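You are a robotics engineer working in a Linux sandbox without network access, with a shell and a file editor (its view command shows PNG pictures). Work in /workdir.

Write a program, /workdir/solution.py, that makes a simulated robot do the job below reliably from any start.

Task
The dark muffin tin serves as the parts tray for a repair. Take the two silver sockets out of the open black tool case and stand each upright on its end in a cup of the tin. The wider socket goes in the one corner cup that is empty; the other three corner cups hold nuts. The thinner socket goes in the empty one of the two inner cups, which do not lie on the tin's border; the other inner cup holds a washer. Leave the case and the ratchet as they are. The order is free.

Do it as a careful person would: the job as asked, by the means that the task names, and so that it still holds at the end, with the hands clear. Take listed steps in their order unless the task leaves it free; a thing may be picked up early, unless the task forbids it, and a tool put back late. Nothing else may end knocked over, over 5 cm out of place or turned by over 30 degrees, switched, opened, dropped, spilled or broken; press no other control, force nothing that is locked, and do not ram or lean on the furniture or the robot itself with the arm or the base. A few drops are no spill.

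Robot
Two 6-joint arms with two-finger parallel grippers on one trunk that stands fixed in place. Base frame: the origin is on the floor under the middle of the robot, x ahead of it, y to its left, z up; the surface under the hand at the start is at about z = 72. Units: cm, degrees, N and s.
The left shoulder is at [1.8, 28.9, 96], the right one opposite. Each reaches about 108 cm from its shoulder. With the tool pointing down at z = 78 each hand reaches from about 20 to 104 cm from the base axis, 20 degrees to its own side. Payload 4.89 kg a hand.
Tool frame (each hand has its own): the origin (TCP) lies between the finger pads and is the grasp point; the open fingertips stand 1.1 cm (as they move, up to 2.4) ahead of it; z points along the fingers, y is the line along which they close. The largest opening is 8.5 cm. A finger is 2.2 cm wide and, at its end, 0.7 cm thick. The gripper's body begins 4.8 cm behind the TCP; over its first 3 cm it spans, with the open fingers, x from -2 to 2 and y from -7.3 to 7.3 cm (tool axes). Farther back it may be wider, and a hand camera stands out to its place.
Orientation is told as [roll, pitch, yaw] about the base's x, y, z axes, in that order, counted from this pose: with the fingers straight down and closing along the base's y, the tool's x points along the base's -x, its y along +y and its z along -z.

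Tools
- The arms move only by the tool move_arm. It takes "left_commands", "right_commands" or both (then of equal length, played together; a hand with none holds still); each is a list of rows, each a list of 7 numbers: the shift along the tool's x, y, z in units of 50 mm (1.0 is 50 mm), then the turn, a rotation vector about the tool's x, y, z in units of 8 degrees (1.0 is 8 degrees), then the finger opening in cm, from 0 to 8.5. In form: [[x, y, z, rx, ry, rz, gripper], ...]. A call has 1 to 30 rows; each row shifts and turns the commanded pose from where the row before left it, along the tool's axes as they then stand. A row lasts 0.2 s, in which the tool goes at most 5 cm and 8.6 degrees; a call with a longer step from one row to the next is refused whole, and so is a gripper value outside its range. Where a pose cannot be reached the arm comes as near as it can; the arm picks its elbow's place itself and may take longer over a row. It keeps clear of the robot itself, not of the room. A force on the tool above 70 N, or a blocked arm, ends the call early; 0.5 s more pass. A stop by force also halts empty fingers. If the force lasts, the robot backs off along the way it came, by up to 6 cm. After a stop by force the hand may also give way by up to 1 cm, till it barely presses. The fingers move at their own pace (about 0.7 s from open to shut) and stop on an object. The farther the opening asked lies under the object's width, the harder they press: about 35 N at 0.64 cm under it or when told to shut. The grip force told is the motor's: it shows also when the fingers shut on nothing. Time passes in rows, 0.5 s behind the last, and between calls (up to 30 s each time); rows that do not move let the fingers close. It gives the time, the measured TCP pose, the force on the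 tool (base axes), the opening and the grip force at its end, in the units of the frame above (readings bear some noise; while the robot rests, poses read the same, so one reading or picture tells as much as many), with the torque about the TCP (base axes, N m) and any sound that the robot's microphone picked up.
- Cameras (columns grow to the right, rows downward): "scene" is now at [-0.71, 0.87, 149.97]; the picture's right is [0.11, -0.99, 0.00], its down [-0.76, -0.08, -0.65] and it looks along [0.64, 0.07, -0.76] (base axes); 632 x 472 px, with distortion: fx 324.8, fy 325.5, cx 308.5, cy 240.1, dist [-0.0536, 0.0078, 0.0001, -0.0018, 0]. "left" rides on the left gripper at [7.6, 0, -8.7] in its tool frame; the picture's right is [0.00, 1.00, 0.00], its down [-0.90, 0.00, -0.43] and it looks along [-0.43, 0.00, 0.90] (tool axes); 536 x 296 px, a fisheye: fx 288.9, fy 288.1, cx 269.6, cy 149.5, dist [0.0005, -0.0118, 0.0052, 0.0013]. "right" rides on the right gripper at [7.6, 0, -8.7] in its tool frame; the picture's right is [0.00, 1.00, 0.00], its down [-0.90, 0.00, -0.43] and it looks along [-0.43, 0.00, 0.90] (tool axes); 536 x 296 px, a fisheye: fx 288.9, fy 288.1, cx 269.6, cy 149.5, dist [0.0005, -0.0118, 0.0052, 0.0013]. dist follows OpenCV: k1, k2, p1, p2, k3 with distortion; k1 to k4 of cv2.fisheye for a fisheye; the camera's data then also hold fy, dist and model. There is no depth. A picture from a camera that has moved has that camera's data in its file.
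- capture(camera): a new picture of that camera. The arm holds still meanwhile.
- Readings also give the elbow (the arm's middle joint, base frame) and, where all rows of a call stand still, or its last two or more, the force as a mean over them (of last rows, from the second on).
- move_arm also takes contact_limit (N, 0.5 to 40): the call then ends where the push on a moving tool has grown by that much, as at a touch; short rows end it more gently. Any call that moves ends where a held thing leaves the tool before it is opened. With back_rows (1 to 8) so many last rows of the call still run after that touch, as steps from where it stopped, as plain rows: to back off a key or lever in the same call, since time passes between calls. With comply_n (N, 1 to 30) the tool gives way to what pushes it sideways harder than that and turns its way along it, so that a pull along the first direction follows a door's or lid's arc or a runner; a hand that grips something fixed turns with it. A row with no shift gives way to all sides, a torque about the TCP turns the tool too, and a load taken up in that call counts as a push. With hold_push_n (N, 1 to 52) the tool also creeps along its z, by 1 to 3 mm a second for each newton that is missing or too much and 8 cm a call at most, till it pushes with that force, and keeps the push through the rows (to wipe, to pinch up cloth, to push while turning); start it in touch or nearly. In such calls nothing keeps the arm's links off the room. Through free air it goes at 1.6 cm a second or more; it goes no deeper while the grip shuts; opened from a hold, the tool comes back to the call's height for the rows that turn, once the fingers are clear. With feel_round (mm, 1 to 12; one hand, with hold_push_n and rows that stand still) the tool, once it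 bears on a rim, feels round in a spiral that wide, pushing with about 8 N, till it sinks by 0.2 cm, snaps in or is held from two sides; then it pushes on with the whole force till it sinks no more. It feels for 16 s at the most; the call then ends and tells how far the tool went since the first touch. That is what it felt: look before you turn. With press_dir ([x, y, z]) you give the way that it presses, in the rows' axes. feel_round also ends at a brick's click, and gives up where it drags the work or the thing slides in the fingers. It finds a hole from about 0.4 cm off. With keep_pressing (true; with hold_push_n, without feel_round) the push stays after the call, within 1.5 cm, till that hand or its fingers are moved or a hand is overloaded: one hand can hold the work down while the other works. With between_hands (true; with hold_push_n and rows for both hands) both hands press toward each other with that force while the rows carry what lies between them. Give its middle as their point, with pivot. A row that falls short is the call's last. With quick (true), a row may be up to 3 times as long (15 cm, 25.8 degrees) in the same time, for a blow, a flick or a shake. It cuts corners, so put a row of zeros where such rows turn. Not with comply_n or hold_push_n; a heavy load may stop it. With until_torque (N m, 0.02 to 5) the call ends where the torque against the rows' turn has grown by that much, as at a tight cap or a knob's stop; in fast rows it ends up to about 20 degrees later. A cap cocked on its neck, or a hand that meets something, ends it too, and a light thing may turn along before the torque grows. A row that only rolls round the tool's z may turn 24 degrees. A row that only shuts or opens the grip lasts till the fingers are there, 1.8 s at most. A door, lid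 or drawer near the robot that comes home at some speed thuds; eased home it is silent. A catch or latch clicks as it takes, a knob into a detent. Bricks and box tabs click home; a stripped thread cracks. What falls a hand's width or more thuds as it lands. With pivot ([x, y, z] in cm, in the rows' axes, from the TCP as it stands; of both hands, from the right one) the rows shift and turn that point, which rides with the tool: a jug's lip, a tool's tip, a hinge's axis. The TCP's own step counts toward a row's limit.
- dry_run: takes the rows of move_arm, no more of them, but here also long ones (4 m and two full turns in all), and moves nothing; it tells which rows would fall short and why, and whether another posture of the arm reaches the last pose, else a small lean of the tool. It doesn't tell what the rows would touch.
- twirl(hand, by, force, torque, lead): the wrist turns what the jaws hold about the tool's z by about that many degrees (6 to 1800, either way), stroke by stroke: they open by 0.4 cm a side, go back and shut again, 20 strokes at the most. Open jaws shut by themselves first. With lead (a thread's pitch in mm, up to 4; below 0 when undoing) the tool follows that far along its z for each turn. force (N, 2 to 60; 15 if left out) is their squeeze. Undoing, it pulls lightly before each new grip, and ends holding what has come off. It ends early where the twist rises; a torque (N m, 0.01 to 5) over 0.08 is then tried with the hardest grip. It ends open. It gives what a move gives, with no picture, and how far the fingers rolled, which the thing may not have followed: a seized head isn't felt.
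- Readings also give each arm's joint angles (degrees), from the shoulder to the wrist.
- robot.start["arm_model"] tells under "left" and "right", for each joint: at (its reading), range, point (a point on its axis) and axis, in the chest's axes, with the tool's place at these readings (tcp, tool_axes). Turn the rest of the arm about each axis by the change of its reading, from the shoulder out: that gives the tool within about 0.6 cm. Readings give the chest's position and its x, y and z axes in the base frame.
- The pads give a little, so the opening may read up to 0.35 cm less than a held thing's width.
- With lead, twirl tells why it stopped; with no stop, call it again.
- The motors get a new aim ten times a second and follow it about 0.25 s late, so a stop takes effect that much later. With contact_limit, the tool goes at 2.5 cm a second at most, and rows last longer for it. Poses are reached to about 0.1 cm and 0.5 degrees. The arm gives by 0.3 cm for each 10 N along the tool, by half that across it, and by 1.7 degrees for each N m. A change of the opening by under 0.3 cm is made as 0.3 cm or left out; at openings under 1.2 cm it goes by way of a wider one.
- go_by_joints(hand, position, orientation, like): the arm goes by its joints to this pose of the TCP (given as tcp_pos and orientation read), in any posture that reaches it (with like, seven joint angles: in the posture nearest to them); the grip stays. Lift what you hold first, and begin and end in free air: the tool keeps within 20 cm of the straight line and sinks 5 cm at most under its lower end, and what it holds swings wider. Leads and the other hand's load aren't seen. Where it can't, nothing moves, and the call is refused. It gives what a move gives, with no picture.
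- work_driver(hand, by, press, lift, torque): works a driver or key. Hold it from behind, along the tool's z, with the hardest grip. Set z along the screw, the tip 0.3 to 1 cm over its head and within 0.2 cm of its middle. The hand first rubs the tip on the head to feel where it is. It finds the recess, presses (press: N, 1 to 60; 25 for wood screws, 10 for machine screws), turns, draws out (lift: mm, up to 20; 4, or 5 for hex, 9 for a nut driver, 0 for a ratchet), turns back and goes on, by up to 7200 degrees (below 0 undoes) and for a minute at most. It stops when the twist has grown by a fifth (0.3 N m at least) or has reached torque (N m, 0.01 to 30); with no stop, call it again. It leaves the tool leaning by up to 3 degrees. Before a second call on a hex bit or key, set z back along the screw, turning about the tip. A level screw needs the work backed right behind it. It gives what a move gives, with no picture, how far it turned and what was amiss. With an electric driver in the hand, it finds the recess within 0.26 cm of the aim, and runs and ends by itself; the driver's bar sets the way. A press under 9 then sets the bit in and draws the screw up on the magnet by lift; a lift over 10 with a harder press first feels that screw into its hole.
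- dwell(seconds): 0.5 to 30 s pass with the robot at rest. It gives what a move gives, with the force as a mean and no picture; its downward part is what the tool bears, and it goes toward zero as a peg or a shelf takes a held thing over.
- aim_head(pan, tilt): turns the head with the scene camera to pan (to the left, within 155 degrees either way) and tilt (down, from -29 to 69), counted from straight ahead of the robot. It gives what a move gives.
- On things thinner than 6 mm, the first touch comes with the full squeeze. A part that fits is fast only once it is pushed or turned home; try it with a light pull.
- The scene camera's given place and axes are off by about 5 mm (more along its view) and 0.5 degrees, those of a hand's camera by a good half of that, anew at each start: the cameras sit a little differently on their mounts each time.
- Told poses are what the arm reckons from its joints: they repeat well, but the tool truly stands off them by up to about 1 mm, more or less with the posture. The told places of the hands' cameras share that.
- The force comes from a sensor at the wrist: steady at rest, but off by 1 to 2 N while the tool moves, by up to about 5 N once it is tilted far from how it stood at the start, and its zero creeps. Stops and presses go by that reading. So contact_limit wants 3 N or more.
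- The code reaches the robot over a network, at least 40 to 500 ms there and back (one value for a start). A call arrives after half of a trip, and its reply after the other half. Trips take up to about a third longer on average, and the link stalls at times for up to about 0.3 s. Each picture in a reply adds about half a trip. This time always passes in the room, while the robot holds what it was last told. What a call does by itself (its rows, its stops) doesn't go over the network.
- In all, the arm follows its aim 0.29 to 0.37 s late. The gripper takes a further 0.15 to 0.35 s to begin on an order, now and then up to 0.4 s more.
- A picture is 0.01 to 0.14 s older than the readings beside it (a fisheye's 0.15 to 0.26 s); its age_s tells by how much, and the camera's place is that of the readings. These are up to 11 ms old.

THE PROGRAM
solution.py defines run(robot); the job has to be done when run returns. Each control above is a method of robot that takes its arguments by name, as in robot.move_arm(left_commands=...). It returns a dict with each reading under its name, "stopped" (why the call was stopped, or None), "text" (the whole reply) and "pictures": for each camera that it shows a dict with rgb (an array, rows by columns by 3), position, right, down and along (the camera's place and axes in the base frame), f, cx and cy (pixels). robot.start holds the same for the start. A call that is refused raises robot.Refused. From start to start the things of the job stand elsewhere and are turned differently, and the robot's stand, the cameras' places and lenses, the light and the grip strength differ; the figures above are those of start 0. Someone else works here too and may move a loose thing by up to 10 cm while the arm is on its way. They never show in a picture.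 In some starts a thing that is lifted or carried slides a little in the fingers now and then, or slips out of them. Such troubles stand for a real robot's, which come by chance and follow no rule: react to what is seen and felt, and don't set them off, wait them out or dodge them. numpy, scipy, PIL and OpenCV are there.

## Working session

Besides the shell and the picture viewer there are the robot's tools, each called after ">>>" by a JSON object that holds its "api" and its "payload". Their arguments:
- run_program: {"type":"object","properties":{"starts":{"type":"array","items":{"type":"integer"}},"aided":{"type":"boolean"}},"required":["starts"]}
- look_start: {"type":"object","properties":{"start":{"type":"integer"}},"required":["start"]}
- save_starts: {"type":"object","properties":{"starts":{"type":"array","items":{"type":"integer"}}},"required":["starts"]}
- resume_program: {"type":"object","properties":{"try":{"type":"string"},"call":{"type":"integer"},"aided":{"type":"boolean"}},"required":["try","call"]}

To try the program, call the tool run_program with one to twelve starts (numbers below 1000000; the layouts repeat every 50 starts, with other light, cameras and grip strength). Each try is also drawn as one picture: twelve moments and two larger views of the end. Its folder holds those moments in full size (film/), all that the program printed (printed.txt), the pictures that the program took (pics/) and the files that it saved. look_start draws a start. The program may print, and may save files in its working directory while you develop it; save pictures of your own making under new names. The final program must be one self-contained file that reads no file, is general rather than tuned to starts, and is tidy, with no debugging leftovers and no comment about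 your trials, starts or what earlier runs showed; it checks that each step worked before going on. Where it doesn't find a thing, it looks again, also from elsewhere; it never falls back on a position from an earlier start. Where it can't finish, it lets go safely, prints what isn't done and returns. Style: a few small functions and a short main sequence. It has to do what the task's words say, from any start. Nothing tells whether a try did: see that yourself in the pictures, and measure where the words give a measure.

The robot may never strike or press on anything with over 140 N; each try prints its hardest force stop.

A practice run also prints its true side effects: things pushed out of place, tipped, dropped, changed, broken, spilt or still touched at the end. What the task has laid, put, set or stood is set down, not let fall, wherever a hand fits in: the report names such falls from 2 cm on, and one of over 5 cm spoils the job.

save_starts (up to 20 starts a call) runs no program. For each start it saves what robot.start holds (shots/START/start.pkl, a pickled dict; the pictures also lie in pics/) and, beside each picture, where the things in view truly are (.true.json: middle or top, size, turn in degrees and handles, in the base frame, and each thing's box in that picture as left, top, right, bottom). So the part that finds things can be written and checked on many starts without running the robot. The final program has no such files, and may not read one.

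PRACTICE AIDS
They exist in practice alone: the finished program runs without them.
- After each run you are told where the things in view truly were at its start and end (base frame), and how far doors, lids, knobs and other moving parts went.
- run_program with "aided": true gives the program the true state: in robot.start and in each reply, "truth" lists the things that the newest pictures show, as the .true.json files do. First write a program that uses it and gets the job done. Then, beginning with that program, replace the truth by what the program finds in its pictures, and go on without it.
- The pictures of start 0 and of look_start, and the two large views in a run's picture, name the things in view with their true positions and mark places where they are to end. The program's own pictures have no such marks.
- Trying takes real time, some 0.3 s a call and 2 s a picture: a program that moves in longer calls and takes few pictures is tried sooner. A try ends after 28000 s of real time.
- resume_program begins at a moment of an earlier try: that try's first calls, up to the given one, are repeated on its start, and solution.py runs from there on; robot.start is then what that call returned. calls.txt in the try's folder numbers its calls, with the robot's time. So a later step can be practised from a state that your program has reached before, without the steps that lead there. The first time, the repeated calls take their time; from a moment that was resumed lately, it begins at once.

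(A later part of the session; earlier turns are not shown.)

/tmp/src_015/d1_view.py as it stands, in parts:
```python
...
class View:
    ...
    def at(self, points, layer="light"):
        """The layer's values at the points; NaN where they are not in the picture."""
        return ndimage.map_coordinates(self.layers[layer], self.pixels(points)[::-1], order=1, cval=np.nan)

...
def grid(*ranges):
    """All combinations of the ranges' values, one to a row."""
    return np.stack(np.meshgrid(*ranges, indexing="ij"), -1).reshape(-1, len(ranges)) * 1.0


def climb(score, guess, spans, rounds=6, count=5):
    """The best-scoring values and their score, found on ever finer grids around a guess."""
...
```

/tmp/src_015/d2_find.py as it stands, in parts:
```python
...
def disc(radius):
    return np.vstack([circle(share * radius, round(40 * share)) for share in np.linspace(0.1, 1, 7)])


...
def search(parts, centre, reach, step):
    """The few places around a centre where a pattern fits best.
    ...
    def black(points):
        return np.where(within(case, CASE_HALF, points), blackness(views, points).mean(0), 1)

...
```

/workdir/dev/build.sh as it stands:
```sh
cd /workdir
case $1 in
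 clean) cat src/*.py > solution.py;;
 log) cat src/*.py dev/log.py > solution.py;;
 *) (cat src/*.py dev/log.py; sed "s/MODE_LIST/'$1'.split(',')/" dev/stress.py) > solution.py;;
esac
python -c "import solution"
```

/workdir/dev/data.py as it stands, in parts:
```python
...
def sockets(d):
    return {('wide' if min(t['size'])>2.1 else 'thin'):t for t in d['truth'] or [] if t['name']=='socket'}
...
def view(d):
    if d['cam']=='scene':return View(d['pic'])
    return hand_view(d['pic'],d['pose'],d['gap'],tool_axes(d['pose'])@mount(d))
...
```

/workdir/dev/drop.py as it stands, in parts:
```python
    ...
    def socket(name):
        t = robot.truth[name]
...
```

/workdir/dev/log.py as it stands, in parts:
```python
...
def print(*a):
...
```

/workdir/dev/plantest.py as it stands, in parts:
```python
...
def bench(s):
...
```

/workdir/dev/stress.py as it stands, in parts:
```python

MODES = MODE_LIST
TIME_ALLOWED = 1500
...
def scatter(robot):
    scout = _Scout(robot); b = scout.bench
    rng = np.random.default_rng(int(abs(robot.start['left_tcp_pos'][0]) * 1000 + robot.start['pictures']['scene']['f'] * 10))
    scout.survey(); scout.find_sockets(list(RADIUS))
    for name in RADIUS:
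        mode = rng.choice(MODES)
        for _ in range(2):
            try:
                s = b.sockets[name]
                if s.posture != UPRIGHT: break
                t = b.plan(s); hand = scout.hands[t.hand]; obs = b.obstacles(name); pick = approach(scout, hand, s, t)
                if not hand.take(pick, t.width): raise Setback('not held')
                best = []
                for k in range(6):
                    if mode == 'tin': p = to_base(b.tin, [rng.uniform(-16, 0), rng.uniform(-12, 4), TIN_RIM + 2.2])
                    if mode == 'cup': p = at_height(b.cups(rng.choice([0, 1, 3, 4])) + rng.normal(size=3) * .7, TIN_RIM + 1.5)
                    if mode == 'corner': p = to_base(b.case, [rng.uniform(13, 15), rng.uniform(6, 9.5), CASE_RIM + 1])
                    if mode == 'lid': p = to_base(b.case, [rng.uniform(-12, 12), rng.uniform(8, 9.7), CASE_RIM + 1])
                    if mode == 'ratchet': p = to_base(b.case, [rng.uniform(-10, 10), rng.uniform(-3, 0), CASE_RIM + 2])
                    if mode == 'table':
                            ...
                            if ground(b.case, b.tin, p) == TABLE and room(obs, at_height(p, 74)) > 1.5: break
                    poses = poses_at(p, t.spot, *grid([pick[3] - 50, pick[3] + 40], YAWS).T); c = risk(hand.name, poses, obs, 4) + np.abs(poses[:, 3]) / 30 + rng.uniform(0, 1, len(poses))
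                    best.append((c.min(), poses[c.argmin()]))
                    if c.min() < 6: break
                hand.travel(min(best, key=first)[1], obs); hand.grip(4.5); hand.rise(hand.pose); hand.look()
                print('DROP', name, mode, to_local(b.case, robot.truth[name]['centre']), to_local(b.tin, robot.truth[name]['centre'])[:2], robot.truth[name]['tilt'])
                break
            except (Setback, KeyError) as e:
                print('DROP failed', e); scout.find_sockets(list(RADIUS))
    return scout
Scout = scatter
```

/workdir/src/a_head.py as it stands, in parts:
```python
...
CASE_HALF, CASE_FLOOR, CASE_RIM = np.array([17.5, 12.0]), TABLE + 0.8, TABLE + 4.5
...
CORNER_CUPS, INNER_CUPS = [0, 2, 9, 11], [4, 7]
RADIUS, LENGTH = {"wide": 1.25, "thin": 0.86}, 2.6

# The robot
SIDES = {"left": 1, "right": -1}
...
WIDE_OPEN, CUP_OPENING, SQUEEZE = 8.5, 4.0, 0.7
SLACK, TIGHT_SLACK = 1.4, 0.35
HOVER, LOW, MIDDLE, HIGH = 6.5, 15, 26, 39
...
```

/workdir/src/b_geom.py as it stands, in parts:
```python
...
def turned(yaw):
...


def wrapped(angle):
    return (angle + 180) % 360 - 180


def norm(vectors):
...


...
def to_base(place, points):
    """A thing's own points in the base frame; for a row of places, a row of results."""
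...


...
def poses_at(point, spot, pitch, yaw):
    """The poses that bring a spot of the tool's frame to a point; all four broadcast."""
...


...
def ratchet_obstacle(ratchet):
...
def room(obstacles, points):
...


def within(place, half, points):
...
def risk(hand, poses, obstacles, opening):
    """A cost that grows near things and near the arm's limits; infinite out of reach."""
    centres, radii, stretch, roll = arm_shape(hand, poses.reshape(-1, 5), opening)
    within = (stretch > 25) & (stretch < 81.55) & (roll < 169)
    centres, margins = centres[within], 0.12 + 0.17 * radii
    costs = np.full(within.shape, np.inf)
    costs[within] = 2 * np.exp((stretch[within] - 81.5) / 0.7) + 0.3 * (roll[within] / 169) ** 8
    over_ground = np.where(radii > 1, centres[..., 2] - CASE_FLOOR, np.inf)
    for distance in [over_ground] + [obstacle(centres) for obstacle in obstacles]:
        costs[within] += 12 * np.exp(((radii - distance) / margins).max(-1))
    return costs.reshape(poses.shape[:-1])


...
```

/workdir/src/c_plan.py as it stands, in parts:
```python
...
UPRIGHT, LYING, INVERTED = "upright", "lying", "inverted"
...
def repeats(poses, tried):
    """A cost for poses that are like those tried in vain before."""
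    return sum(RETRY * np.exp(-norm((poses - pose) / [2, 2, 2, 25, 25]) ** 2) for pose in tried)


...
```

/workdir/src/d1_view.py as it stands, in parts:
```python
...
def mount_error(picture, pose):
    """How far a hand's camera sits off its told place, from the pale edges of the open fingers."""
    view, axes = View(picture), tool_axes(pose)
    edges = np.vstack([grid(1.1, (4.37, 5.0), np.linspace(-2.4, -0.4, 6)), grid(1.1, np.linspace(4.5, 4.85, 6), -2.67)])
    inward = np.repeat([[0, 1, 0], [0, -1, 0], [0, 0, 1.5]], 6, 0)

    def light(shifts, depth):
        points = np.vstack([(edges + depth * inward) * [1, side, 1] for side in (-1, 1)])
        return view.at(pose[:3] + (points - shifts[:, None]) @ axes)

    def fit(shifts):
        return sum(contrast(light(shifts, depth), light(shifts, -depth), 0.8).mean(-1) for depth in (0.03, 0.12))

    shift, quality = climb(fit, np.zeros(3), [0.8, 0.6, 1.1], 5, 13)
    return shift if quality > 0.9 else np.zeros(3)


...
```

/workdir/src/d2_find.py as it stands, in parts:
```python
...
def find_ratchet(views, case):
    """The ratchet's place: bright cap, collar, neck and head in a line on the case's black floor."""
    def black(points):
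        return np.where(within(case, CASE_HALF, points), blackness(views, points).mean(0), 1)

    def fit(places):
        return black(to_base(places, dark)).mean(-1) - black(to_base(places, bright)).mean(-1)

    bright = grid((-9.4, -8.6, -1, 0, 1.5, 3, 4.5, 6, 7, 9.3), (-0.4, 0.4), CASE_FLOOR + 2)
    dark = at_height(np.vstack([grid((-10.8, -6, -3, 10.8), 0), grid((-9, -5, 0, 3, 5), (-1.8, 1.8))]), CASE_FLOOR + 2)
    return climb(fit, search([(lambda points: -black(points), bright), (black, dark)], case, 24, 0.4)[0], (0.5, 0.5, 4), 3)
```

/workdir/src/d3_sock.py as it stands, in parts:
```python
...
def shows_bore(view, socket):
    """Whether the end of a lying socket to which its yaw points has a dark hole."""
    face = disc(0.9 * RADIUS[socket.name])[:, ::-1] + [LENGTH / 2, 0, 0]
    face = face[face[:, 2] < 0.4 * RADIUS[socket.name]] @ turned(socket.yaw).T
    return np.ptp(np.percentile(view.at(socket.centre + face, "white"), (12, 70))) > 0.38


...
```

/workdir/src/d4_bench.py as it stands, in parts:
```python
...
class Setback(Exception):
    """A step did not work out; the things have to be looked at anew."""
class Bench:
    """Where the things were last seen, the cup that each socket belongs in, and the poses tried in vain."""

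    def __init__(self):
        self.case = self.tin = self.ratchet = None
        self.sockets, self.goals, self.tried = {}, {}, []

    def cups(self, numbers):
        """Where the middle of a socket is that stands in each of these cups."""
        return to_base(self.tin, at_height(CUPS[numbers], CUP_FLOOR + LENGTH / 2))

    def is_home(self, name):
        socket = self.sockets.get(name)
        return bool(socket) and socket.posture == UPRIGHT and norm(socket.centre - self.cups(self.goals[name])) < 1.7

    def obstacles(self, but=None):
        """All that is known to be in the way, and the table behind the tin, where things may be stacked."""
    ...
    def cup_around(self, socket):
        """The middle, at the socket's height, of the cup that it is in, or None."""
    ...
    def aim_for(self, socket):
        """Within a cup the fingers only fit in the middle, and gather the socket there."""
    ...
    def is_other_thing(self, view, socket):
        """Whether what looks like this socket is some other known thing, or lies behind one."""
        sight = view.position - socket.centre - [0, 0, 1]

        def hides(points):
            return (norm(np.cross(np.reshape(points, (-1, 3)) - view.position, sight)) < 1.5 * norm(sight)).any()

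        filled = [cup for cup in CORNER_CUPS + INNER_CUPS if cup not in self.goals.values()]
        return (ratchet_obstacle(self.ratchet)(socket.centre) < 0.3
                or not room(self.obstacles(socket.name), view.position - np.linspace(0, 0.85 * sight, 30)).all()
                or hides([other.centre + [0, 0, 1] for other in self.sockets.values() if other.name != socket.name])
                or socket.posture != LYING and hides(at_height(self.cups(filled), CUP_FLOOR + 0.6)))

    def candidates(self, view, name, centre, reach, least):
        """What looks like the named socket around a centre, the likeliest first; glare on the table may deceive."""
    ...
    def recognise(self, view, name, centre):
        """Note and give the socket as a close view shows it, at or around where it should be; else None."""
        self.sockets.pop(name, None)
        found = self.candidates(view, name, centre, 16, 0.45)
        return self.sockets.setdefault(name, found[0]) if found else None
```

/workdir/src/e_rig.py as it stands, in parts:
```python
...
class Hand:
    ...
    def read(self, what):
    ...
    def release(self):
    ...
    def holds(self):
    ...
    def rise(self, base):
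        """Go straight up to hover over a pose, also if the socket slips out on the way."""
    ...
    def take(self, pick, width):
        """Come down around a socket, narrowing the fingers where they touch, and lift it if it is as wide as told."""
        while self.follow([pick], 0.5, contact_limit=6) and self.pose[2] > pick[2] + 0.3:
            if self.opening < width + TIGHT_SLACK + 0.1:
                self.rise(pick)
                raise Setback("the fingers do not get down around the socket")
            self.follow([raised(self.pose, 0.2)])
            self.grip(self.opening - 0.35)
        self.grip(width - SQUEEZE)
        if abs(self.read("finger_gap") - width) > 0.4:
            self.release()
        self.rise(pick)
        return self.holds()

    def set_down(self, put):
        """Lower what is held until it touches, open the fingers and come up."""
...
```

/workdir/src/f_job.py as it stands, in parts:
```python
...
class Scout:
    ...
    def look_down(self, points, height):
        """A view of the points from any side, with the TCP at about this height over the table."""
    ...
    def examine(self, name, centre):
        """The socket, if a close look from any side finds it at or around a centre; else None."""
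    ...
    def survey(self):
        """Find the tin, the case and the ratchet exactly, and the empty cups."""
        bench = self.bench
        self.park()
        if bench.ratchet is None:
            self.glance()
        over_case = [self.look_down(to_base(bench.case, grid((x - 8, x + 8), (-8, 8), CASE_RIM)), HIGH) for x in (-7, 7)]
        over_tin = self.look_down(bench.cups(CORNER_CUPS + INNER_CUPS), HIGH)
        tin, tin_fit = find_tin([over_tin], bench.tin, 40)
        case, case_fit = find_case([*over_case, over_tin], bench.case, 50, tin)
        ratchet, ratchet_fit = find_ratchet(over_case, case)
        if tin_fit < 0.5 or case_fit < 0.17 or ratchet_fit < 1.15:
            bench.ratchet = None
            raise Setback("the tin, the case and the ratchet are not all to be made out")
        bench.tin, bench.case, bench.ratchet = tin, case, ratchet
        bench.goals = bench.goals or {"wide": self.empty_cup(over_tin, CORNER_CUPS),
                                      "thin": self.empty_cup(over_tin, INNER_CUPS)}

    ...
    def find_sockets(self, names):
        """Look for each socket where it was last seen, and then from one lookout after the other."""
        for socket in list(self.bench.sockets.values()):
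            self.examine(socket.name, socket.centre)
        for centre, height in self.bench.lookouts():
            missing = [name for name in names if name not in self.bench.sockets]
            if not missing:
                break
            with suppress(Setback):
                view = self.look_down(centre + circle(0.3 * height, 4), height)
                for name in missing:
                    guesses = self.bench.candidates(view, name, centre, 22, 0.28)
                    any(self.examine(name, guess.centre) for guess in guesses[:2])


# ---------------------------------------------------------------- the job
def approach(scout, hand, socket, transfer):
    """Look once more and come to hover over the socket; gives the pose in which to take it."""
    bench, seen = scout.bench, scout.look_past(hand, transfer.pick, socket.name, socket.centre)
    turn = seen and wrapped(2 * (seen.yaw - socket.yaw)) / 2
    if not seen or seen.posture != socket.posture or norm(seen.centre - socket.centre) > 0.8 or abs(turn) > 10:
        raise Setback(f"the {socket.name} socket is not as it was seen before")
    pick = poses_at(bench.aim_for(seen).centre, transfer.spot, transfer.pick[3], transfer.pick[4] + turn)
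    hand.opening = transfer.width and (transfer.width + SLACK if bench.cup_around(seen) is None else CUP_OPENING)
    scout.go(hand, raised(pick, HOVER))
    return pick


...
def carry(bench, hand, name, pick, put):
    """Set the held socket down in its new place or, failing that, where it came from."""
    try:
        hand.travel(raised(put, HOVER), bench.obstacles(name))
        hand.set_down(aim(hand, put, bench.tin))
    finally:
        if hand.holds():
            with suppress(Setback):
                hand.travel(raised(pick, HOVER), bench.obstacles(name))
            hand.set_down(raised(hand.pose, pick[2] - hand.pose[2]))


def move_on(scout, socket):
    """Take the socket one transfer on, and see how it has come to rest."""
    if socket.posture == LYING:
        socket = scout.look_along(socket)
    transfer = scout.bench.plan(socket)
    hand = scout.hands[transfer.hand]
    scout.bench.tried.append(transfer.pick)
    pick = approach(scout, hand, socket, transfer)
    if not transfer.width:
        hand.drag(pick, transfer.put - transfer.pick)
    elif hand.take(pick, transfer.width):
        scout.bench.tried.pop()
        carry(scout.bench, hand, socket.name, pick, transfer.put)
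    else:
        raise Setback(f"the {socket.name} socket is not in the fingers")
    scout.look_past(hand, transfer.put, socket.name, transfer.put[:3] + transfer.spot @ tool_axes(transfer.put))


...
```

```bash
cd /workdir && python - <<'E'
import re
def sub(f,a,b):
    s=open(f).read();assert s.count(a)==1,(f,a,s.count(a));open(f,'w').write(s.replace(a,b))
sub('src/b_geom.py','''    within = (stretch > 25) & (stretch < 81.55) & (roll < 169)
    centres, margins = centres[within], 0.12 + 0.17 * radii
    costs = np.full(within.shape, np.inf)
    costs[within] = 2 * np.exp((stretch[within] - 81.5) / 0.7) + 0.3 * (roll[within] / 169) ** 8
''','''    reached = (stretch > 25) & (stretch < 81.55) & (roll < 169)
    centres, margins = centres[reached], 0.12 + 0.17 * radii
    costs = np.full(reached.shape, np.inf)
    costs[reached] = 2 * np.exp((stretch[reached] - 81.5) / 0.7) + 0.3 * (roll[reached] / 169) ** 8
''')
sub('src/b_geom.py','costs[within] += 12','costs[reached] += 12')
sub('src/d1_view.py','''    edges = np.vstack([grid(1.1, (4.37, 5.0), np.linspace(-2.4, -0.4, 6)), grid(1.1, np.linspace(4.5, 4.85, 6), -2.67)])
''','''    edges = np.vstack([grid(1.1, (4.37, 5), np.linspace(-2.4, -0.4, 6)), grid(1.1, np.linspace(4.5, 4.85, 6), -2.67)])
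''')
sub('src/d2_find.py','''    return climb(fit, search([(lambda points: -black(points), bright), (black, dark)], case, 24, 0.4)[0], (0.5, 0.5, 4), 3)
''','''    guesses = search([(lambda points: -black(points), bright), (black, dark)], case, 24, 0.4)
    return climb(fit, guesses[0], (0.5, 0.5, 4), 3)
''')
sub('src/d3_sock.py','''    face = disc(0.9 * RADIUS[socket.name])[:, ::-1] + [LENGTH / 2, 0, 0]
    face = face[face[:, 2] < 0.4 * RADIUS[socket.name]] @ turned(socket.yaw).T
    return np.ptp(np.percentile(view.at(socket.centre + face, "white"), (12, 70))) > 0.38
''','''    face = disc(RADIUS[socket.name])[:, ::-1]
    faces = face[face[:, 2] < 0.2 * RADIUS[socket.name]] + grid(LENGTH / 2 + np.linspace(-0.2, 0.2, 5), 0, 0)[:, None]
    dark, light = np.percentile(view.at(socket.centre + faces @ turned(socket.yaw).T, "white"), (12, 70), axis=1)
    return (light - dark).min() > 0.43
''')
sub('src/d4_bench.py','''    """Where the things were last seen, the cup that each socket belongs in, and the poses tried in vain."""

    def __init__(self):
        self.case = self.tin = self.ratchet = None
        self.sockets, self.goals, self.tried = {}, {}, []
''','''    """Where the things were last seen, each socket's cup, the picks tried so far and the sightings that deceived."""

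    def __init__(self):
        self.case = self.tin = self.ratchet = None
        self.sockets, self.goals, self.tried, self.mistaken = {}, {}, [], []
''')
sub('src/d4_bench.py','''        filled = [cup for cup in CORNER_CUPS + INNER_CUPS if cup not in self.goals.values()]
        return (ratchet_obstacle(self.ratchet)(socket.centre) < 0.3
                or not room(self.obstacles(socket.name), view.position - np.linspace(0, 0.85 * sight, 30)).all()
                or hides([other.centre + [0, 0, 1] for other in self.sockets.values() if other.name != socket.name])
''','''        filled = [cup for cup in CORNER_CUPS + INNER_CUPS if cup not in self.goals.values()]
        others = ([other for other in self.sockets.values() if other.name != socket.name]
                  + [other for other in self.mistaken if other.name == socket.name])
        return (ratchet_obstacle(self.ratchet)(socket.centre) < 0.3
                or not room(self.obstacles(socket.name), view.position - np.linspace(0, 0.85 * sight, 30)).all()
                or hides([other.centre + [0, 0, 1] for other in others])
''')
sub('src/d4_bench.py','''        found = self.candidates(view, name, centre, 16, 0.45)
        return self.sockets.setdefault(name, found[0]) if found else None
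''','''        found = self.candidates(view, name, centre, 16, 0.45)
        found.sort(key=lambda socket: socket.posture == LYING and norm(socket.centre - centre) > 2)
        return self.sockets.setdefault(name, found[0]) if found else None

    def refute(self, socket):
        """Note that what looked like this socket does not feel like it; while both lie, they look alike."""
        self.mistaken.append(socket)
        if all(known.posture == LYING for known in self.sockets.values()):
            self.sockets = {OTHER[name]: known._replace(name=OTHER[name]) for name, known in self.sockets.items()}
''')
sub('src/a_head.py','''RADIUS, LENGTH = {"wide": 1.25, "thin": 0.86}, 2.6
''','''RADIUS, LENGTH = {"wide": 1.25, "thin": 0.86}, 2.6
OTHER = {"wide": "thin", "thin": "wide"}
''')
sub('src/c_plan.py','like those tried in vain before','like those tried before')
sub('src/e_rig.py','''        """Come down around a socket, narrowing the fingers where they touch, and lift it if it is as wide as told."""''',
'''        """Come down around a socket, narrowing the fingers where they touch, and lift it; False if it feels wrong."""''')
sub('src/e_rig.py','''        if abs(self.read("finger_gap") - width) > 0.4:
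            self.release()
        self.rise(pick)
        return self.holds()
''','''        fits = abs(self.read("finger_gap") - width) < 0.4
        if not fits:
            self.release()
        self.rise(pick)
        return fits
''')
sub('src/f_job.py','''        over_case = [self.look_down(to_base(bench.case, grid((x - 8, x + 8), (-8, 8), CASE_RIM)), HIGH) for x in (-7, 7)]
''','''        over_case = [self.look_down(to_base(bench.case, grid(half, (-8, 8), CASE_RIM)), HIGH)
                     for half in ((-15, 1), (-1, 15))]
''')
sub('src/f_job.py','''            if not missing:
                break
''','''            if not missing:
                return
''')
sub('src/f_job.py','''                    any(self.examine(name, guess.centre) for guess in guesses[:2])
''','''                    any(self.examine(name, guess.centre) for guess in guesses[:2])
        self.bench.mistaken.clear()
''')
sub('src/f_job.py','''    """Set the held socket down in its new place or, failing that, where it came from."""
    try:
''','''    """Set the held socket down in its new place or, failing that, where it came from."""
    if not hand.holds():
        raise Setback(f"the {name} socket has slipped")
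    try:
''')
sub('src/f_job.py','''        scout.bench.tried.pop()
        carry(scout.bench, hand, socket.name, pick, transfer.put)
    else:
''','''        carry(scout.bench, hand, socket.name, pick, transfer.put)
    else:
        scout.bench.refute(socket)
''')
E
awk 'length>120{print FILENAME": "FNR}' src/*.py; grep -n "TRUTH wide" -B3 -A3 runs/017_start105/log.txt | cut -c1-170 | head -50
```

```text
66-    132.5 ['scatter', 'pick_up', 'take'] l 16 [75.06, 27.45, 76.19] [-0.1, 29.9, -25.0] F [-0.1, 1.2, 0.0] gap 3.89 0.0 
67-    135.1 ['pick_up', 'take', 'grip'] l 1 [75.06, 27.46, 76.2] [0.0, 29.9, -25.0] F [-0.4, 1.1, 0.2] gap 2.41 25.8 
68-    136.9 ['pick_up', 'take', 'rise'] l 9 [75.02, 27.38, 81.19] [0.0, 29.8, -25.0] F [-0.1, 1.4, -0.6] gap 1.76 0.1 ['stopped in row 6 (left hand): the held thing left
69:      TRUTH wide [75.5, 25.5, 74.1] -117.0 tilt 0
70-    138.5 ['pick_up', 'take', 'rise'] l 4 [75.0, 27.48, 82.58] [0.0, 29.9, -25.0] F [-0.1, 1.0, -1.0] gap 1.76 0.1 
71-DROP failed the wide socket is not in the fingers
72-    142.3 ['examine', 'look_down', 'travel'] l 14 [80.98, 11.7, 85.22] [0.2, 15.3, 53.3] F [0.0, 0.9, -0.2] gap 1.76 0.2 
--
80-    cap 20 left gather-scatter-pickup-lookpast
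81-CAND [Socket(name='wide', centre=array([75.42, 25.54, 74.1 ]), posture='upright', yaw=0)] 0.4s
82-    154.5 ['scatter', 'pick_up', 'travel'] l 4 [76.2, 25.57, 82.64] [-0.1, 29.9, 0.1] F [0.1, 1.0, -0.4] gap 3.96 0.0 
83:      TRUTH wide [79.3, 19.3, 74.1] -103.0 tilt 0
84-    158.5 ['scatter', 'pick_up', 'take'] l 16 [76.16, 25.57, 76.02] [-0.1, 29.9, 0.1] F [-0.2, 1.3, 0.0] gap 3.96 0.1 
85-    160.1 ['pick_up', 'take', 'grip'] l 1 [76.16, 25.57, 76.02] [-0.1, 30.4, 0.1] F [-0.3, 1.1, -0.4] gap 1.84 0.0 
86-    161.6 ['take', 'release', 'grip'] l 1 [76.17, 25.57, 76.02] [-0.1, 30.4, 0.1] F [-0.3, 1.1, -0.1] gap 2.84 0.0 
```

```bash
cd /workdir && python - <<'E'
def sub(f,a,b):
    s=open(f).read();assert s.count(a)==1,(f,a,s.count(a));open(f,'w').write(s.replace(a,b))
sub('src/f_job.py','''    turn = seen and wrapped(2 * (seen.yaw - socket.yaw)) / 2
    if not seen or seen.posture != socket.posture or norm(seen.centre - socket.centre) > 0.8 or abs(turn) > 10:
        raise Setback(f"the {socket.name} socket is not as it was seen before")
    pick = poses_at(bench.aim_for(seen).centre, transfer.spot, transfer.pick[3], transfer.pick[4] + turn)
    hand.opening = transfer.width and (transfer.width + SLACK if bench.cup_around(seen) is None else CUP_OPENING)
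''','''    if seen is None:
        raise Setback(f"the {socket.name} socket is out of sight")
    turn = wrapped(2 * (seen.yaw - socket.yaw)) / 2
    if seen.posture != socket.posture or norm(seen.centre - socket.centre) > 0.8 or abs(turn) > 10:
        raise Setback(f"the {socket.name} socket is not as it was seen before")
    pick = poses_at(bench.aim_for(seen).centre, transfer.spot, transfer.pick[3], transfer.pick[4] + turn)
    opening = transfer.width + SLACK if bench.cup_around(seen) is None else CUP_OPENING
    hand.opening = opening if transfer.width else 0
''')
sub('dev/stress.py',"if not hand.take(pick, t.width): raise Setback('not held')","if not (hand.take(pick, t.width) and hand.holds()): raise Setback('not held')")
sub('dev/stress.py',"print('DROP failed', e); scout","print('DROP failed', e); hand.holds() and hand.set_down(pick); scout")
sub('dev/stress.py',"    return scout\n","""    if 'drag' in MODE_ALL:
        global plan_drag
        real, done = plan_drag, []
        def plan_drag(socket, *a):
            t = real(socket, *a); done.append(socket.name)
            return t._replace(cost=t.cost - 50) if done.count(socket.name) < 2 else t
    return scout
""")
sub('dev/stress.py',"MODES = MODE_LIST","MODE_ALL = MODE_LIST; MODES = [m for m in MODE_ALL if m != 'drag']")
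sub('dev/stress.py',"        for _ in range(2):","        for _ in range(2 * (mode != 'none')):")
E
sh dev/build.sh drag,corner,lid,ratchet,none
```

```text
(no output)
```

>>> {"api": "run_program", "payload": {"starts": [100,121,107,109,112,119], "aided": true}}

```text
start 100: the program ran to its end; ended at 295 s after 100 calls; force stops 0; side effects: none; picture: runs/020_start100/film.png
truly, at the start (base frame, cm): socket middle [73.4, -2.2, 74.1], turned -151.0 degrees; muffin tin top [71.7, -17.0, 72.4], turned -90.0 degrees; socket middle [90.0, 7.0, 74.1], turned -151.0 degrees; muffin tin top [80.0, -25.0, 72.4], turned -90.0 degrees; tool case middle [80.9, 11.2, 74.2], turned -151.0 degrees; ratchet middle [80.0, 12.9, 74.4], turned -151.0 degrees; nut middle [71.7, -41.0, 72.8], turned -90.0 degrees; muffin tin middle [80.0, -29.0, 73.6], turned -90.0 degrees; washer middle [80.0, -33.0, 72.5], turned -90.0 degrees; tool case lid middle [89.3, -4.0, 88.3], turned to 100.0 degrees (shut 0.0, open 100.0); nut middle [88.3, -17.0, 72.8], turned -90.0 degrees
truly, at the end (base frame, cm): socket middle [71.8, -17.1, 73.7], turned -101.0 degrees; muffin tin top [71.6, -17.2, 72.4], turned -90.0 degrees; socket middle [79.9, -25.4, 73.7], turned -178.0 degrees; muffin tin top [80.0, -25.2, 72.4], turned -90.0 degrees; tool case middle [80.9, 11.2, 74.2], turned -151.0 degrees; ratchet middle [80.0, 12.9, 74.4], turned -151.0 degrees
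truly, parts that move: tool case lid turns from 0 (shut) to 100 (open) degrees: 100 at the start, 100 to 100 on the way, 100 at the end; test page button slides from 0 (shut) to 2 (open) mm: -0 at the start, -0 to -0 on the way, -0 at the end

start 121: the program ran to its end; ended at 631 s after 208 calls; force stops 0; side effects: none; picture: runs/020_start121/film.png
truly, at the start (base frame, cm): socket middle [70.3, 0.9, 74.1], turned -163.0 degrees; muffin tin top [66.7, -17.0, 72.4], turned -90.0 degrees; socket middle [88.5, 6.5, 74.1], turned -163.0 degrees; muffin tin top [75.0, -25.0, 72.4], turned -90.0 degrees; tool case middle [80.5, 12.5, 74.2], turned -163.0 degrees; ratchet middle [79.9, 14.3, 74.4], turned -163.0 degrees; muffin tin middle [75.0, -29.0, 73.6], turned -90.0 degrees; nut middle [66.7, -41.0, 72.8], turned -90.0 degrees; washer middle [75.0, -33.0, 72.5], turned -90.0 degrees; tool case lid middle [85.5, -4.2, 88.3], turned to 100.0 degrees (shut 0.0, open 100.0); printer cable middle [72.7, 54.3, 72.3]; charging cable middle [88.7, 43.7, 72.3]; nut middle [83.3, -17.0, 72.8], turned -90.0 degrees; nut middle [83.3, -41.0, 72.8], turned -90.0 degrees
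truly, at the end (base frame, cm): socket middle [66.6, -17.2, 73.7], turned 97.0 degrees; muffin tin top [66.6, -17.1, 72.4], turned -90.0 degrees; socket middle [74.9, -25.0, 73.7], turned -114.0 degrees; muffin tin top [75.0, -25.1, 72.4], turned -90.0 degrees; tool case middle [80.5, 12.5, 74.2], turned -163.0 degrees; ratchet middle [79.9, 14.3, 74.4], turned -163.0 degrees
truly, parts that move: tool case lid turns from 0 (shut) to 100 (open) degrees: 100 at the start, 100 to 100 on the way, 100 at the end; test page button slides from 0 (shut) to 2 (open) mm: -0 at the start, -0 to -0 on the way, -0 at the end

start 107: the program ran to its end; ended at 492 s after 161 calls; force stops 0; side effects: none; picture: runs/020_start107/film.png
truly, at the start (base frame, cm): socket middle [76.2, 2.6, 74.1], turned -133.0 degrees; muffin tin top [71.7, -12.0, 72.4], turned -90.0 degrees; socket middle [89.1, 16.5, 74.1], turned -133.0 degrees; muffin tin top [80.0, -20.0, 72.4], turned -90.0 degrees; tool case middle [79.1, 17.7, 74.2], turned -133.0 degrees; ratchet middle [77.8, 19.0, 74.4], turned -133.0 degrees; nut middle [71.7, -36.0, 72.8], turned -90.0 degrees; tool case lid middle [91.9, 5.8, 88.3], turned to 100.0 degrees (shut 0.0, open 100.0); washer middle [80.0, -28.0, 72.5], turned -90.0 degrees; muffin tin middle [80.0, -24.0, 73.6], turned -90.0 degrees; nut middle [88.3, -36.0, 72.8], turned -90.0 degrees; charging cable middle [93.7, 48.7, 72.3]; printer cable middle [77.7, 59.3, 72.3]; test page button middle [102.8, 57.0, 86.5], slid to -0.0 (shut 0.0, open 0.2)
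truly, at the end (base frame, cm): socket middle [71.4, -12.7, 73.7], turned -3.0 degrees; muffin tin top [71.7, -12.1, 72.4], turned -90.0 degrees; socket middle [79.9, -19.9, 73.7], turned -98.0 degrees; muffin tin top [80.0, -20.1, 72.4], turned -90.0 degrees; tool case middle [79.1, 17.7, 74.2], turned -133.0 degrees; ratchet middle [77.8, 19.0, 74.4], turned -133.0 degrees
truly, parts that move: tool case lid turns from 0 (shut) to 100 (open) degrees: 100 at the start, 100 to 100 on the way, 100 at the end; test page button slides from 0 (shut) to 2 (open) mm: -0 at the start, -0 to -0 on the way, -0 at the end; paper tray slides from 0 (shut) to 225 (open) mm: 0 at the start, 0 to 0 on the way, 0 at the end; scanner lid turns from 0 (shut) to 80 (open) degrees: -0 at the start, -0 to -0 on the way, -0 at the end; copy button slides from 0 (shut) to 2 (open) mm: -0 at the start, -0 to -0 on the way, -0 at the end

start 109: the program ran to its end; ended at 1621 s after 473 calls; force stops 0; side effects: none; picture: runs/020_start109/film.png
truly, at the start (base frame, cm): socket middle [70.7, 31.2, 74.1], turned 84.0 degrees; muffin tin top [71.7, -17.0, 72.4], turned -90.0 degrees; socket middle [68.6, 12.4, 74.1], turned 84.0 degrees; muffin tin top [80.0, -25.0, 72.4], turned -90.0 degrees; tool case middle [77.3, 17.4, 74.2], turned 84.0 degrees; ratchet middle [79.2, 17.2, 74.4], turned 84.0 degrees; tool case lid middle [60.0, 19.3, 88.3], turned to 100.0 degrees (shut 0.0, open 100.0); muffin tin middle [80.0, -29.0, 73.6], turned -90.0 degrees; nut middle [71.7, -41.0, 72.8], turned -90.0 degrees; washer middle [80.0, -33.0, 72.5], turned -90.0 degrees; nut middle [88.3, -17.0, 72.8], turned -90.0 degrees
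truly, at the end (base frame, cm): socket middle [71.3, -17.1, 73.7], turned 73.0 degrees; muffin tin top [71.5, -17.1, 72.4], turned -90.0 degrees; socket middle [78.5, -24.6, 73.9], turned 59.0 degrees; muffin tin top [79.9, -25.0, 72.4], turned -90.0 degrees; tool case middle [77.3, 17.4, 74.2], turned 84.0 degrees; ratchet middle [79.2, 17.2, 74.4], turned 84.0 degrees
truly, parts that move: tool case lid turns from 0 (shut) to 100 (open) degrees: 100 at the start, 100 to 100 on the way, 100 at the end; test page button slides from 0 (shut) to 2 (open) mm: -0 at the start, -0 to -0 on the way, -0 at the end; scanner lid turns from 0 (shut) to 80 (open) degrees: -0 at the start, -0 to -0 on the way, -0 at the end; copy button slides from 0 (shut) to 2 (open) mm: -0 at the start, -0 to -0 on the way, -0 at the end; paper tray slides from 0 (shut) to 225 (open) mm: 0 at the start, 0 to 0 on the way, 0 at the end

start 112: the program ran to its end; ended at 537 s after 185 calls; force stops 0; side effects: none; picture: runs/020_start112/film.png
truly, at the start (base frame, cm): socket middle [64.3, 12.1, 74.1], turned 179.0 degrees; muffin tin top [61.7, -12.0, 72.4], turned -90.0 degrees; socket middle [83.3, 11.7, 74.1], turned 179.0 degrees; muffin tin top [70.0, -20.0, 72.4], turned -90.0 degrees; tool case middle [77.6, 19.9, 74.2], turned 179.0 degrees; ratchet middle [77.6, 21.8, 74.4], turned 179.0 degrees; tool case lid middle [77.1, 2.5, 88.3], turned to 100.0 degrees (shut 0.0, open 100.0); muffin tin middle [70.0, -24.0, 73.6], turned -90.0 degrees; nut middle [61.7, -36.0, 72.8], turned -90.0 degrees; washer middle [70.0, -28.0, 72.5], turned -90.0 degrees; charging cable middle [83.7, 48.7, 72.3]; nut middle [78.3, -12.0, 72.8], turned -90.0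 degrees; test page button middle [92.8, 57.0, 86.5], slid to -0.0 (shut 0.0, open 0.2); nut middle [78.3, -36.0, 72.8], turned -90.0 degrees; printer cable middle [67.7, 59.3, 72.3]; phone charger middle [85.0, 62.0, 73.4], turned -70.0 degrees
truly, at the end (base frame, cm): socket middle [61.6, -12.0, 73.7], turned -107.0 degrees; muffin tin top [61.7, -12.0, 72.4], turned -90.0 degrees; socket middle [70.0, -19.9, 73.7], turned -73.0 degrees; muffin tin top [70.0, -20.0, 72.4], turned -90.0 degrees; tool case middle [77.5, 19.9, 74.2], turned 179.0 degrees; ratchet middle [77.6, 21.8, 74.4], turned 179.0 degrees
truly, parts that move: tool case lid turns from 0 (shut) to 100 (open) degrees: 100 at the start, 100 to 100 on the way, 100 at the end; test page button slides from 0 (shut) to 2 (open) mm: -0 at the start, -0 to -0 on the way, -0 at the end

start 119: the program ran to its end; ended at 663 s after 188 calls; force stops 0; side effects: none; picture: runs/020_start119/film.png
truly, at the start (base frame, cm): socket middle [86.2, 28.1, 74.1], turned 24.0 degrees; muffin tin top [71.7, -12.0, 72.4], turned -90.0 degrees; socket middle [68.9, 20.2, 74.1], turned 24.0 degrees; muffin tin top [80.0, -20.0, 72.4], turned -90.0 degrees; tool case middle [77.7, 15.2, 74.2], turned 24.0 degrees; ratchet middle [78.5, 13.5, 74.4], turned 24.0 degrees; tool case lid middle [70.5, 31.1, 88.3], turned to 100.0 degrees (shut 0.0, open 100.0); muffin tin middle [80.0, -24.0, 73.6], turned -90.0 degrees; washer middle [80.0, -28.0, 72.5], turned -90.0 degrees; nut middle [71.7, -36.0, 72.8], turned -90.0 degrees; nut middle [88.3, -12.0, 72.8], turned -90.0 degrees; nut middle [88.3, -36.0, 72.8], turned -90.0 degrees
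truly, at the end (base frame, cm): socket middle [71.6, -12.1, 73.7], turned 64.0 degrees; muffin tin top [71.7, -12.1, 72.4], turned -90.0 degrees; socket middle [80.0, -20.2, 73.7], turned -101.0 degrees; muffin tin top [80.0, -20.1, 72.4], turned -90.0 degrees; tool case middle [77.7, 15.2, 74.2], turned 24.0 degrees; ratchet middle [78.5, 13.5, 74.4], turned 24.0 degrees; tool case lid middle [70.5, 31.1, 88.3], turned to 100.0 degrees (shut 0.0, open 100.0)
truly, parts that move: tool case lid turns from 0 (shut) to 100 (open) degrees: 100 at the start, 100 to 100 on the way, 100 at the end; test page button slides from 0 (shut) to 2 (open) mm: -0 at the start, -0 to -0 on the way, -0 at the end; paper tray slides from 0 (shut) to 225 (open) mm: 0 at the start, 0 to 0 on the way, 0 at the end
```

```bash
cd /workdir; python dev/brief.py runs/020_start109 | uniq | cut -c1-150 | head -70; grep -h -A1 "'drag'\]" runs/020*/log.txt | grep -v "^--\|rise" | cut -c1-130 | head -40
```

```text
== runs/020_start109
PLAN wide [70.6 31.2 74.1 ] upright yaw=0 loc [12.8 6.0] cost=17.0 right 2.5 pick=[71 30.3 75.9 40 -70] put=[71.7 17.4 75.9 40 -55] 2.7s
      TRUTH thin [68.8, 12.6, 74.1] 83.0 tilt 0
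DROP wide lid [-9.2 5.5 74] [-38.3 -11.1] 90
PLAN thin [68.5 12.3 74.1 ] upright yaw=0 loc [-6.1 5.8] cost=2.2 right 1.7 pick=[68.9 12.0 75.9 20 -40] put=[79.9 -25.3 75.5 20 -40] 3.6s
      TRUTH thin [67.1, 12.8, 73.6] 110.0 tilt 90
DROP thin lid [-5.9 7.3 73.6 ] [-41.8 -12.5] 90
T PLAN wide [68.6 8.8 74.0] lying yaw=4.0 loc [-9.6 5.3] cost=-10.7 right 0 pick=[69.2 8.7 77.5 -15 175] put=[73.2 9.0 77.5 -15 175] 9.3s
344.2 drag] r 26 [69.3 8.9 77.7] [-0.3 -15.2 179.0] F [-0.1 -0.8 0.9] gap 0.0 19.2 [" 25 right hand: asked
PLAN wide [70.1 9.0 74.1 ] inverted yaw=0 loc [-9.2 3.8] cost=26.7 right 2.5 pick=[70.9 8.4 75.6 45.8 -35] put=[77.5 4.8 75.5 -20 -95] 6.5s
      TRUTH wide [77.7, 4.2, 74.0] 176.0 tilt 90
F PLAN wide [77.8 4.2 74.0] lying yaw=266.0 loc [-13.1 -4.3] cost=15.9 right 2.5 pick=[77.7 3.3 75.5 -15 86] put=[71.2 17.2 75.5 50.8 -85] 10.7s
PLAN wide [71.1 17.6 74.1 ] upright yaw=0 loc [-0.5 3.9 ] cost=5.1 right 2.5 pick=[71.4 17.3 76.2 15 -40] put=[71.6 -17.0 75.8 15 -40] 5.1s
SLIP 487.8 take rise] r 9 [71.5 17.2 81.8] [0.1 14.7 -40.2] F [-0
SETBACK the wide has slipped.
T PLAN thin [67.0 12.7 73.6] lying yaw=21.0 loc [-5.6 7.5] cost=-9.6 right 0 pick=[67.7 12.4 76.7 -20 155] put=[71.4 13.8 76.7 -20 155] 9.1s
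557.3 drag] r 26 [68.0 12.5 76.9] [0.1 -20.2 155.0] F [-0.1 -0.8 1.1] gap 0.0 18.9 [" 24 right hand: asked
PLAN thin [69.4 13.9 74.1 ] inverted yaw=0 loc [-4.1 5.2] cost=24.4 right 1.7 pick=[70 12.5 75.5 51.5 -70] put=[77.7 4.6 75.5 -20 -95] 4.4s
SLIP 591.8 take rise] r 9 [69.7 12.5 80.3] [-0.2 51.6 -70.1] F [-
SETBACK the thin has slipped.
PLAN wide [71.1 17.5 74.1 ] upright yaw=0 loc [-0.5 3.9] cost=11.5 right 2.5 pick=[71.2 17.4 76.7 20 -60] put=[71.3 -16.9 76.3 20 -60] 3.7s
PLAN thin [69.0 14.0 74.1 ] inverted yaw=0 loc [-4.2 5.6] cost=24.8 right 1.7 pick=[70.2 13.0 75.6 46.5 -40] put=[73.8 5.1 75.5 -25 -100] 6.4s
      TRUTH thin [73.5, 4.5, 73.6] -10.0 tilt 90
F PLAN thin [73.5 4.4 73.6] lying yaw=260.0 loc [-13.2 0.1] cost=12.8 right 1.7 pick=[73.4 3.6 75.5 -20 80] put=[71.2 16.5 75.5 51.5 -85] 8.5s
      TRUTH thin [73.8, 4.4, 73.6] -10.0 tilt 90
SLIP 769.8 take rise] r 9 [73.5 3.5 82.0] [0.1 -20.2 79.9] F [-1.
      TRUTH thin [73.3, 4.0, 73.7] -38.0 tilt 89
SETBACK the thin has slipped.
F PLAN thin [73.2 4.0 73.6] lying yaw=57.0 loc [-13.7 0.4] cost=11.2 right 1.7 pick=[73.7 4.7 75.5 -20 -123] put=[71.2 16.5 75.5 51.5 -85] 9.7s
PLAN thin [70.9 17.4 74.1 ] inverted yaw=0 loc [-0.6 4.0] cost=22.4 right 1.7 pick=[71.1 15.9 75.5 51.5 -85] put=[77.8 4.6 75.5 -20 -95] 7.2s
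      TRUTH thin [77.7, 3.7, 73.6] -6.0 tilt 90
F PLAN thin [77.7 3.6 73.6] lying yaw=262.0 loc [-13.6 -4.0] cost=18.1 right 1.7 pick=[77.6 2.8 75.5 -15 82] put=[71.3 16.5 75.4 56.5 -80] 10.2s
PLAN thin [71.1 17.4 74.1 ] upright yaw=0 loc [-0.5 3.9] cost=2.7 right 1.7 pick=[71.4 17.2 76.0 -15 145] put=[79.7 -25.2 75.6 -15 130] 4.4s
SLIP 988.7 take rise] r 9 [71.6 17.3 81.4] [0.0 -15.0 145.0] F [-
      TRUTH thin [74.2, 18.3, 73.6] 85.0 tilt 90
SETBACK the thin has slipped.
T PLAN thin [74.1 18.3 73.6] lying yaw=-4.0 loc [0.5 1.0] cost=26.4 left 1.7 pick=[75.1 18.2 75.5 25 -4] put=[71.8 19.4 75.6 -46.5 -115] 8.2s
      TRUTH thin [74.1, 18.6, 73.6] 88.0 tilt 90
SLIP 1063.7 take rise] l 9 [74.9 18.5 79.3] [-0.4 25.0 -2.0] F [-
      TRUTH thin [73.8, 18.5, 73.6] 96.0 tilt 90
SETBACK the thin has slipped.
F PLAN thin [73.7 18.5 73.6] lying yaw=4.0 loc [0.5 1.2] cost=26.5 right 1.7 pick=[74.5 18.5 75.4 0 184] put=[77.3 4.7 75.4 0 -90] 10.2s
SLIP 1150.7 take rise] r 9 [74.5 18.7 81.9] [0.1 0.1 -173.3] F [-
      TRUTH thin [70.2, 17.9, 74.1] 24.0 tilt 2
SETBACK the thin has slipped.
PLAN thin [70.1 17.9 74.1 ] upright yaw=0 loc [-0.3 4.8] cost=5.5 right 1.7 pick=[70.3 17.9 76.0 -10 175] put=[80.1 -25.3 75.6 -10 130] 4.9s
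SLIP 1224.5 take rise] r 9 [70.4 18.0 81.8] [0.1 -9.9 174.8] F [0
      TRUTH thin [66.7, 15.2, 73.6] 148.0 tilt 90
SETBACK the thin has slipped.
F PLAN thin [66.7 15.0 73.6] lying yaw=237.0 loc [-3.6 7.8] cost=22.9 right 2.6 pick=[67.3 14.6 75.6 -20 147] put=[70.5 9.2 75.6 -20 180] 10.3s
      TRUTH thin [69.5, 9.2, 73.6] -180.0 tilt 90
T PLAN thin [69.8 9.4 73.6] lying yaw=270.0 loc [-8.8 4.0] cost=11.0 right 1.7 pick=[69.8 8.4 75.5 -30 90] put=[70.9 12.3 75.6 41.5 -70] 7.5s
PLAN thin [70.4 13.2 74.1 ] upright yaw=0 loc [-4.9 3.8] cost=1.9 right 1.7 pick=[70.8 13.2 76.0 15 -5] put=[79.8 -25.1 75.6 15 -5] 4.4s
      TRUTH thin [70.7, 13.2, 80.5] -2.0 tilt 0
SLIP 1397.7 carry travel] r 14 [80.0 -25.0 82.2] [-0.1 14.9 -4.7]
      TRUTH thin [78.5, -24.4, 73.9] 61.0 tilt 45
The wide stands in its cup.
Not done: the thin does not stand in its cup.
    137.1 ['move_on', 'drag'] l 26 [73.44, -2.22, 77.95] [-0.1, -5.0, -59.9] F [0.0, -1.2, 0.9] gap 0.0 24.2 ["stopped in row 24 (
    141.1 ['move_on', 'drag'] l 16 [76.31, 0.49, 77.94] [-0.2, -5.1, -60.0] F [-1.0, -1.3, 4.5] gap 0.0 24.4 
      TRUTH wide [76.2, 0.3, 74.1] -151.0 tilt 2
    202.7 ['move_on', 'drag'] l 26 [90.03, 7.04, 77.95] [-0.1, -5.2, -49.8] F [0.2, -1.3, 0.2] gap 0.0 22.8 ["stopped in row 24 (l
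    206.6 ['move_on', 'drag'] l 16 [86.13, 7.01, 77.96] [0.1, -5.5, -49.8] F [1.7, -1.3, 5.2] gap 0.0 22.8 
      TRUTH thin [86.7, 6.9, 74.2] -152.0 tilt 9
    245.2 ['move_on', 'drag'] l 26 [75.62, 1.4, 77.59] [0.2, -4.8, -69.9] F [-0.3, 0.1, 0.1] gap 0.0 17.3 ["stopped in row 25 (lef
    249.1 ['move_on', 'drag'] l 16 [74.87, 5.12, 77.57] [0.4, -5.0, -69.9] F [0.5, -2.0, 6.1] gap 0.0 17.8 
      TRUTH wide [75.0, 4.6, 74.1] 9.0 tilt 95
    349.2 ['move_on', 'drag'] l 26 [82.13, 6.76, 76.93] [0.1, -10.1, -46.1] F [-0.2, -0.3, 0.4] gap 0.0 19.7 ["stopped in row 24 (
    353.1 ['move_on', 'drag'] l 16 [80.87, 10.33, 76.93] [-0.1, -10.4, -46.1] F [0.4, -2.1, 4.3] gap 0.0 21.9 
      TRUTH thin [81.1, 9.8, 73.8] 42.0 tilt 99
    344.2 ['move_on', 'drag'] r 26 [69.36, 8.99, 77.75] [-0.3, -15.2, 179.0] F [-0.1, -0.8, 0.9] gap 0.0 19.2 ["stopped in row 25 
    348.3 ['move_on', 'drag'] r 16 [73.13, 9.13, 77.02] [-0.3, -15.2, 179.0] F [0.0, 0.3, 0.3] gap 0.0 19.3 
      TRUTH wide [70.2, 8.9, 74.1] 157.0 tilt 180
    557.3 ['move_on', 'drag'] r 26 [68.07, 12.51, 76.93] [0.1, -20.2, 155.0] F [-0.1, -0.8, 1.1] gap 0.0 18.9 ["stopped in row 24 
    561.4 ['move_on', 'drag'] r 16 [71.54, 14.1, 75.99] [0.1, -20.2, 155.0] F [-0.4, -0.9, 0.3] gap 0.0 19.4 
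      TRUTH thin [69.0, 13.6, 74.3] 141.0 tilt 161
    297.9 ['move_on', 'drag'] l 26 [62.79, 12.31, 76.86] [0.0, -5.0, -126.1] F [-0.1, 0.6, 0.9] gap 0.0 24.8 ["stopped in row 24 (
    301.8 ['move_on', 'drag'] l 16 [64.47, 15.92, 76.86] [0.1, -5.0, -126.1] F [-0.3, -1.6, 5.3] gap 0.0 21.0 
      TRUTH thin [64.3, 15.6, 73.7] -20.0 tilt 94
    445.2 ['move_on', 'drag'] r 26 [74.36, 19.57, 77.04] [0.0, -15.2, 75.8] F [-0.8, -0.9, 1.9] gap 0.0 35.7 ["stopped in row 25 (
    449.5 ['move_on', 'drag'] r 16 [75.33, 23.48, 77.03] [0.0, -15.1, 75.8] F [-1.4, -1.3, 2.7] gap 0.0 36.1 
      TRUTH thin [75.2, 24.1, 73.6] 168.0 tilt 90
    249.5 ['move_on', 'drag'] l 26 [87.82, 8.2, 77.88] [0.1, -4.9, -25.1] F [0.2, 0.3, 1.1] gap 0.0 22.3 ["stopped in row 25 (left
    253.4 ['move_on', 'drag'] l 16 [91.85, 8.14, 77.88] [0.2, -4.9, -25.1] F [-1.7, 0.5, 4.2] gap 0.0 16.5 
      TRUTH wide [91.9, 8.0, 74.1] 123.0 tilt 180
    434.6 ['move_on', 'drag'] l 26 [73.27, -0.82, 76.66] [0.0, -15.0, -73.9] F [0.2, -0.2, 0.4] gap 0.0 21.8 ["stopped in row 26 (
    438.5 ['move_on', 'drag'] l 16 [76.74, 0.95, 76.67] [-0.1, -15.1, -74.0] F [-1.3, -0.9, 5.4] gap 0.0 21.9 
      TRUTH thin [77.0, -0.2, 73.6] 119.0 tilt 90
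```

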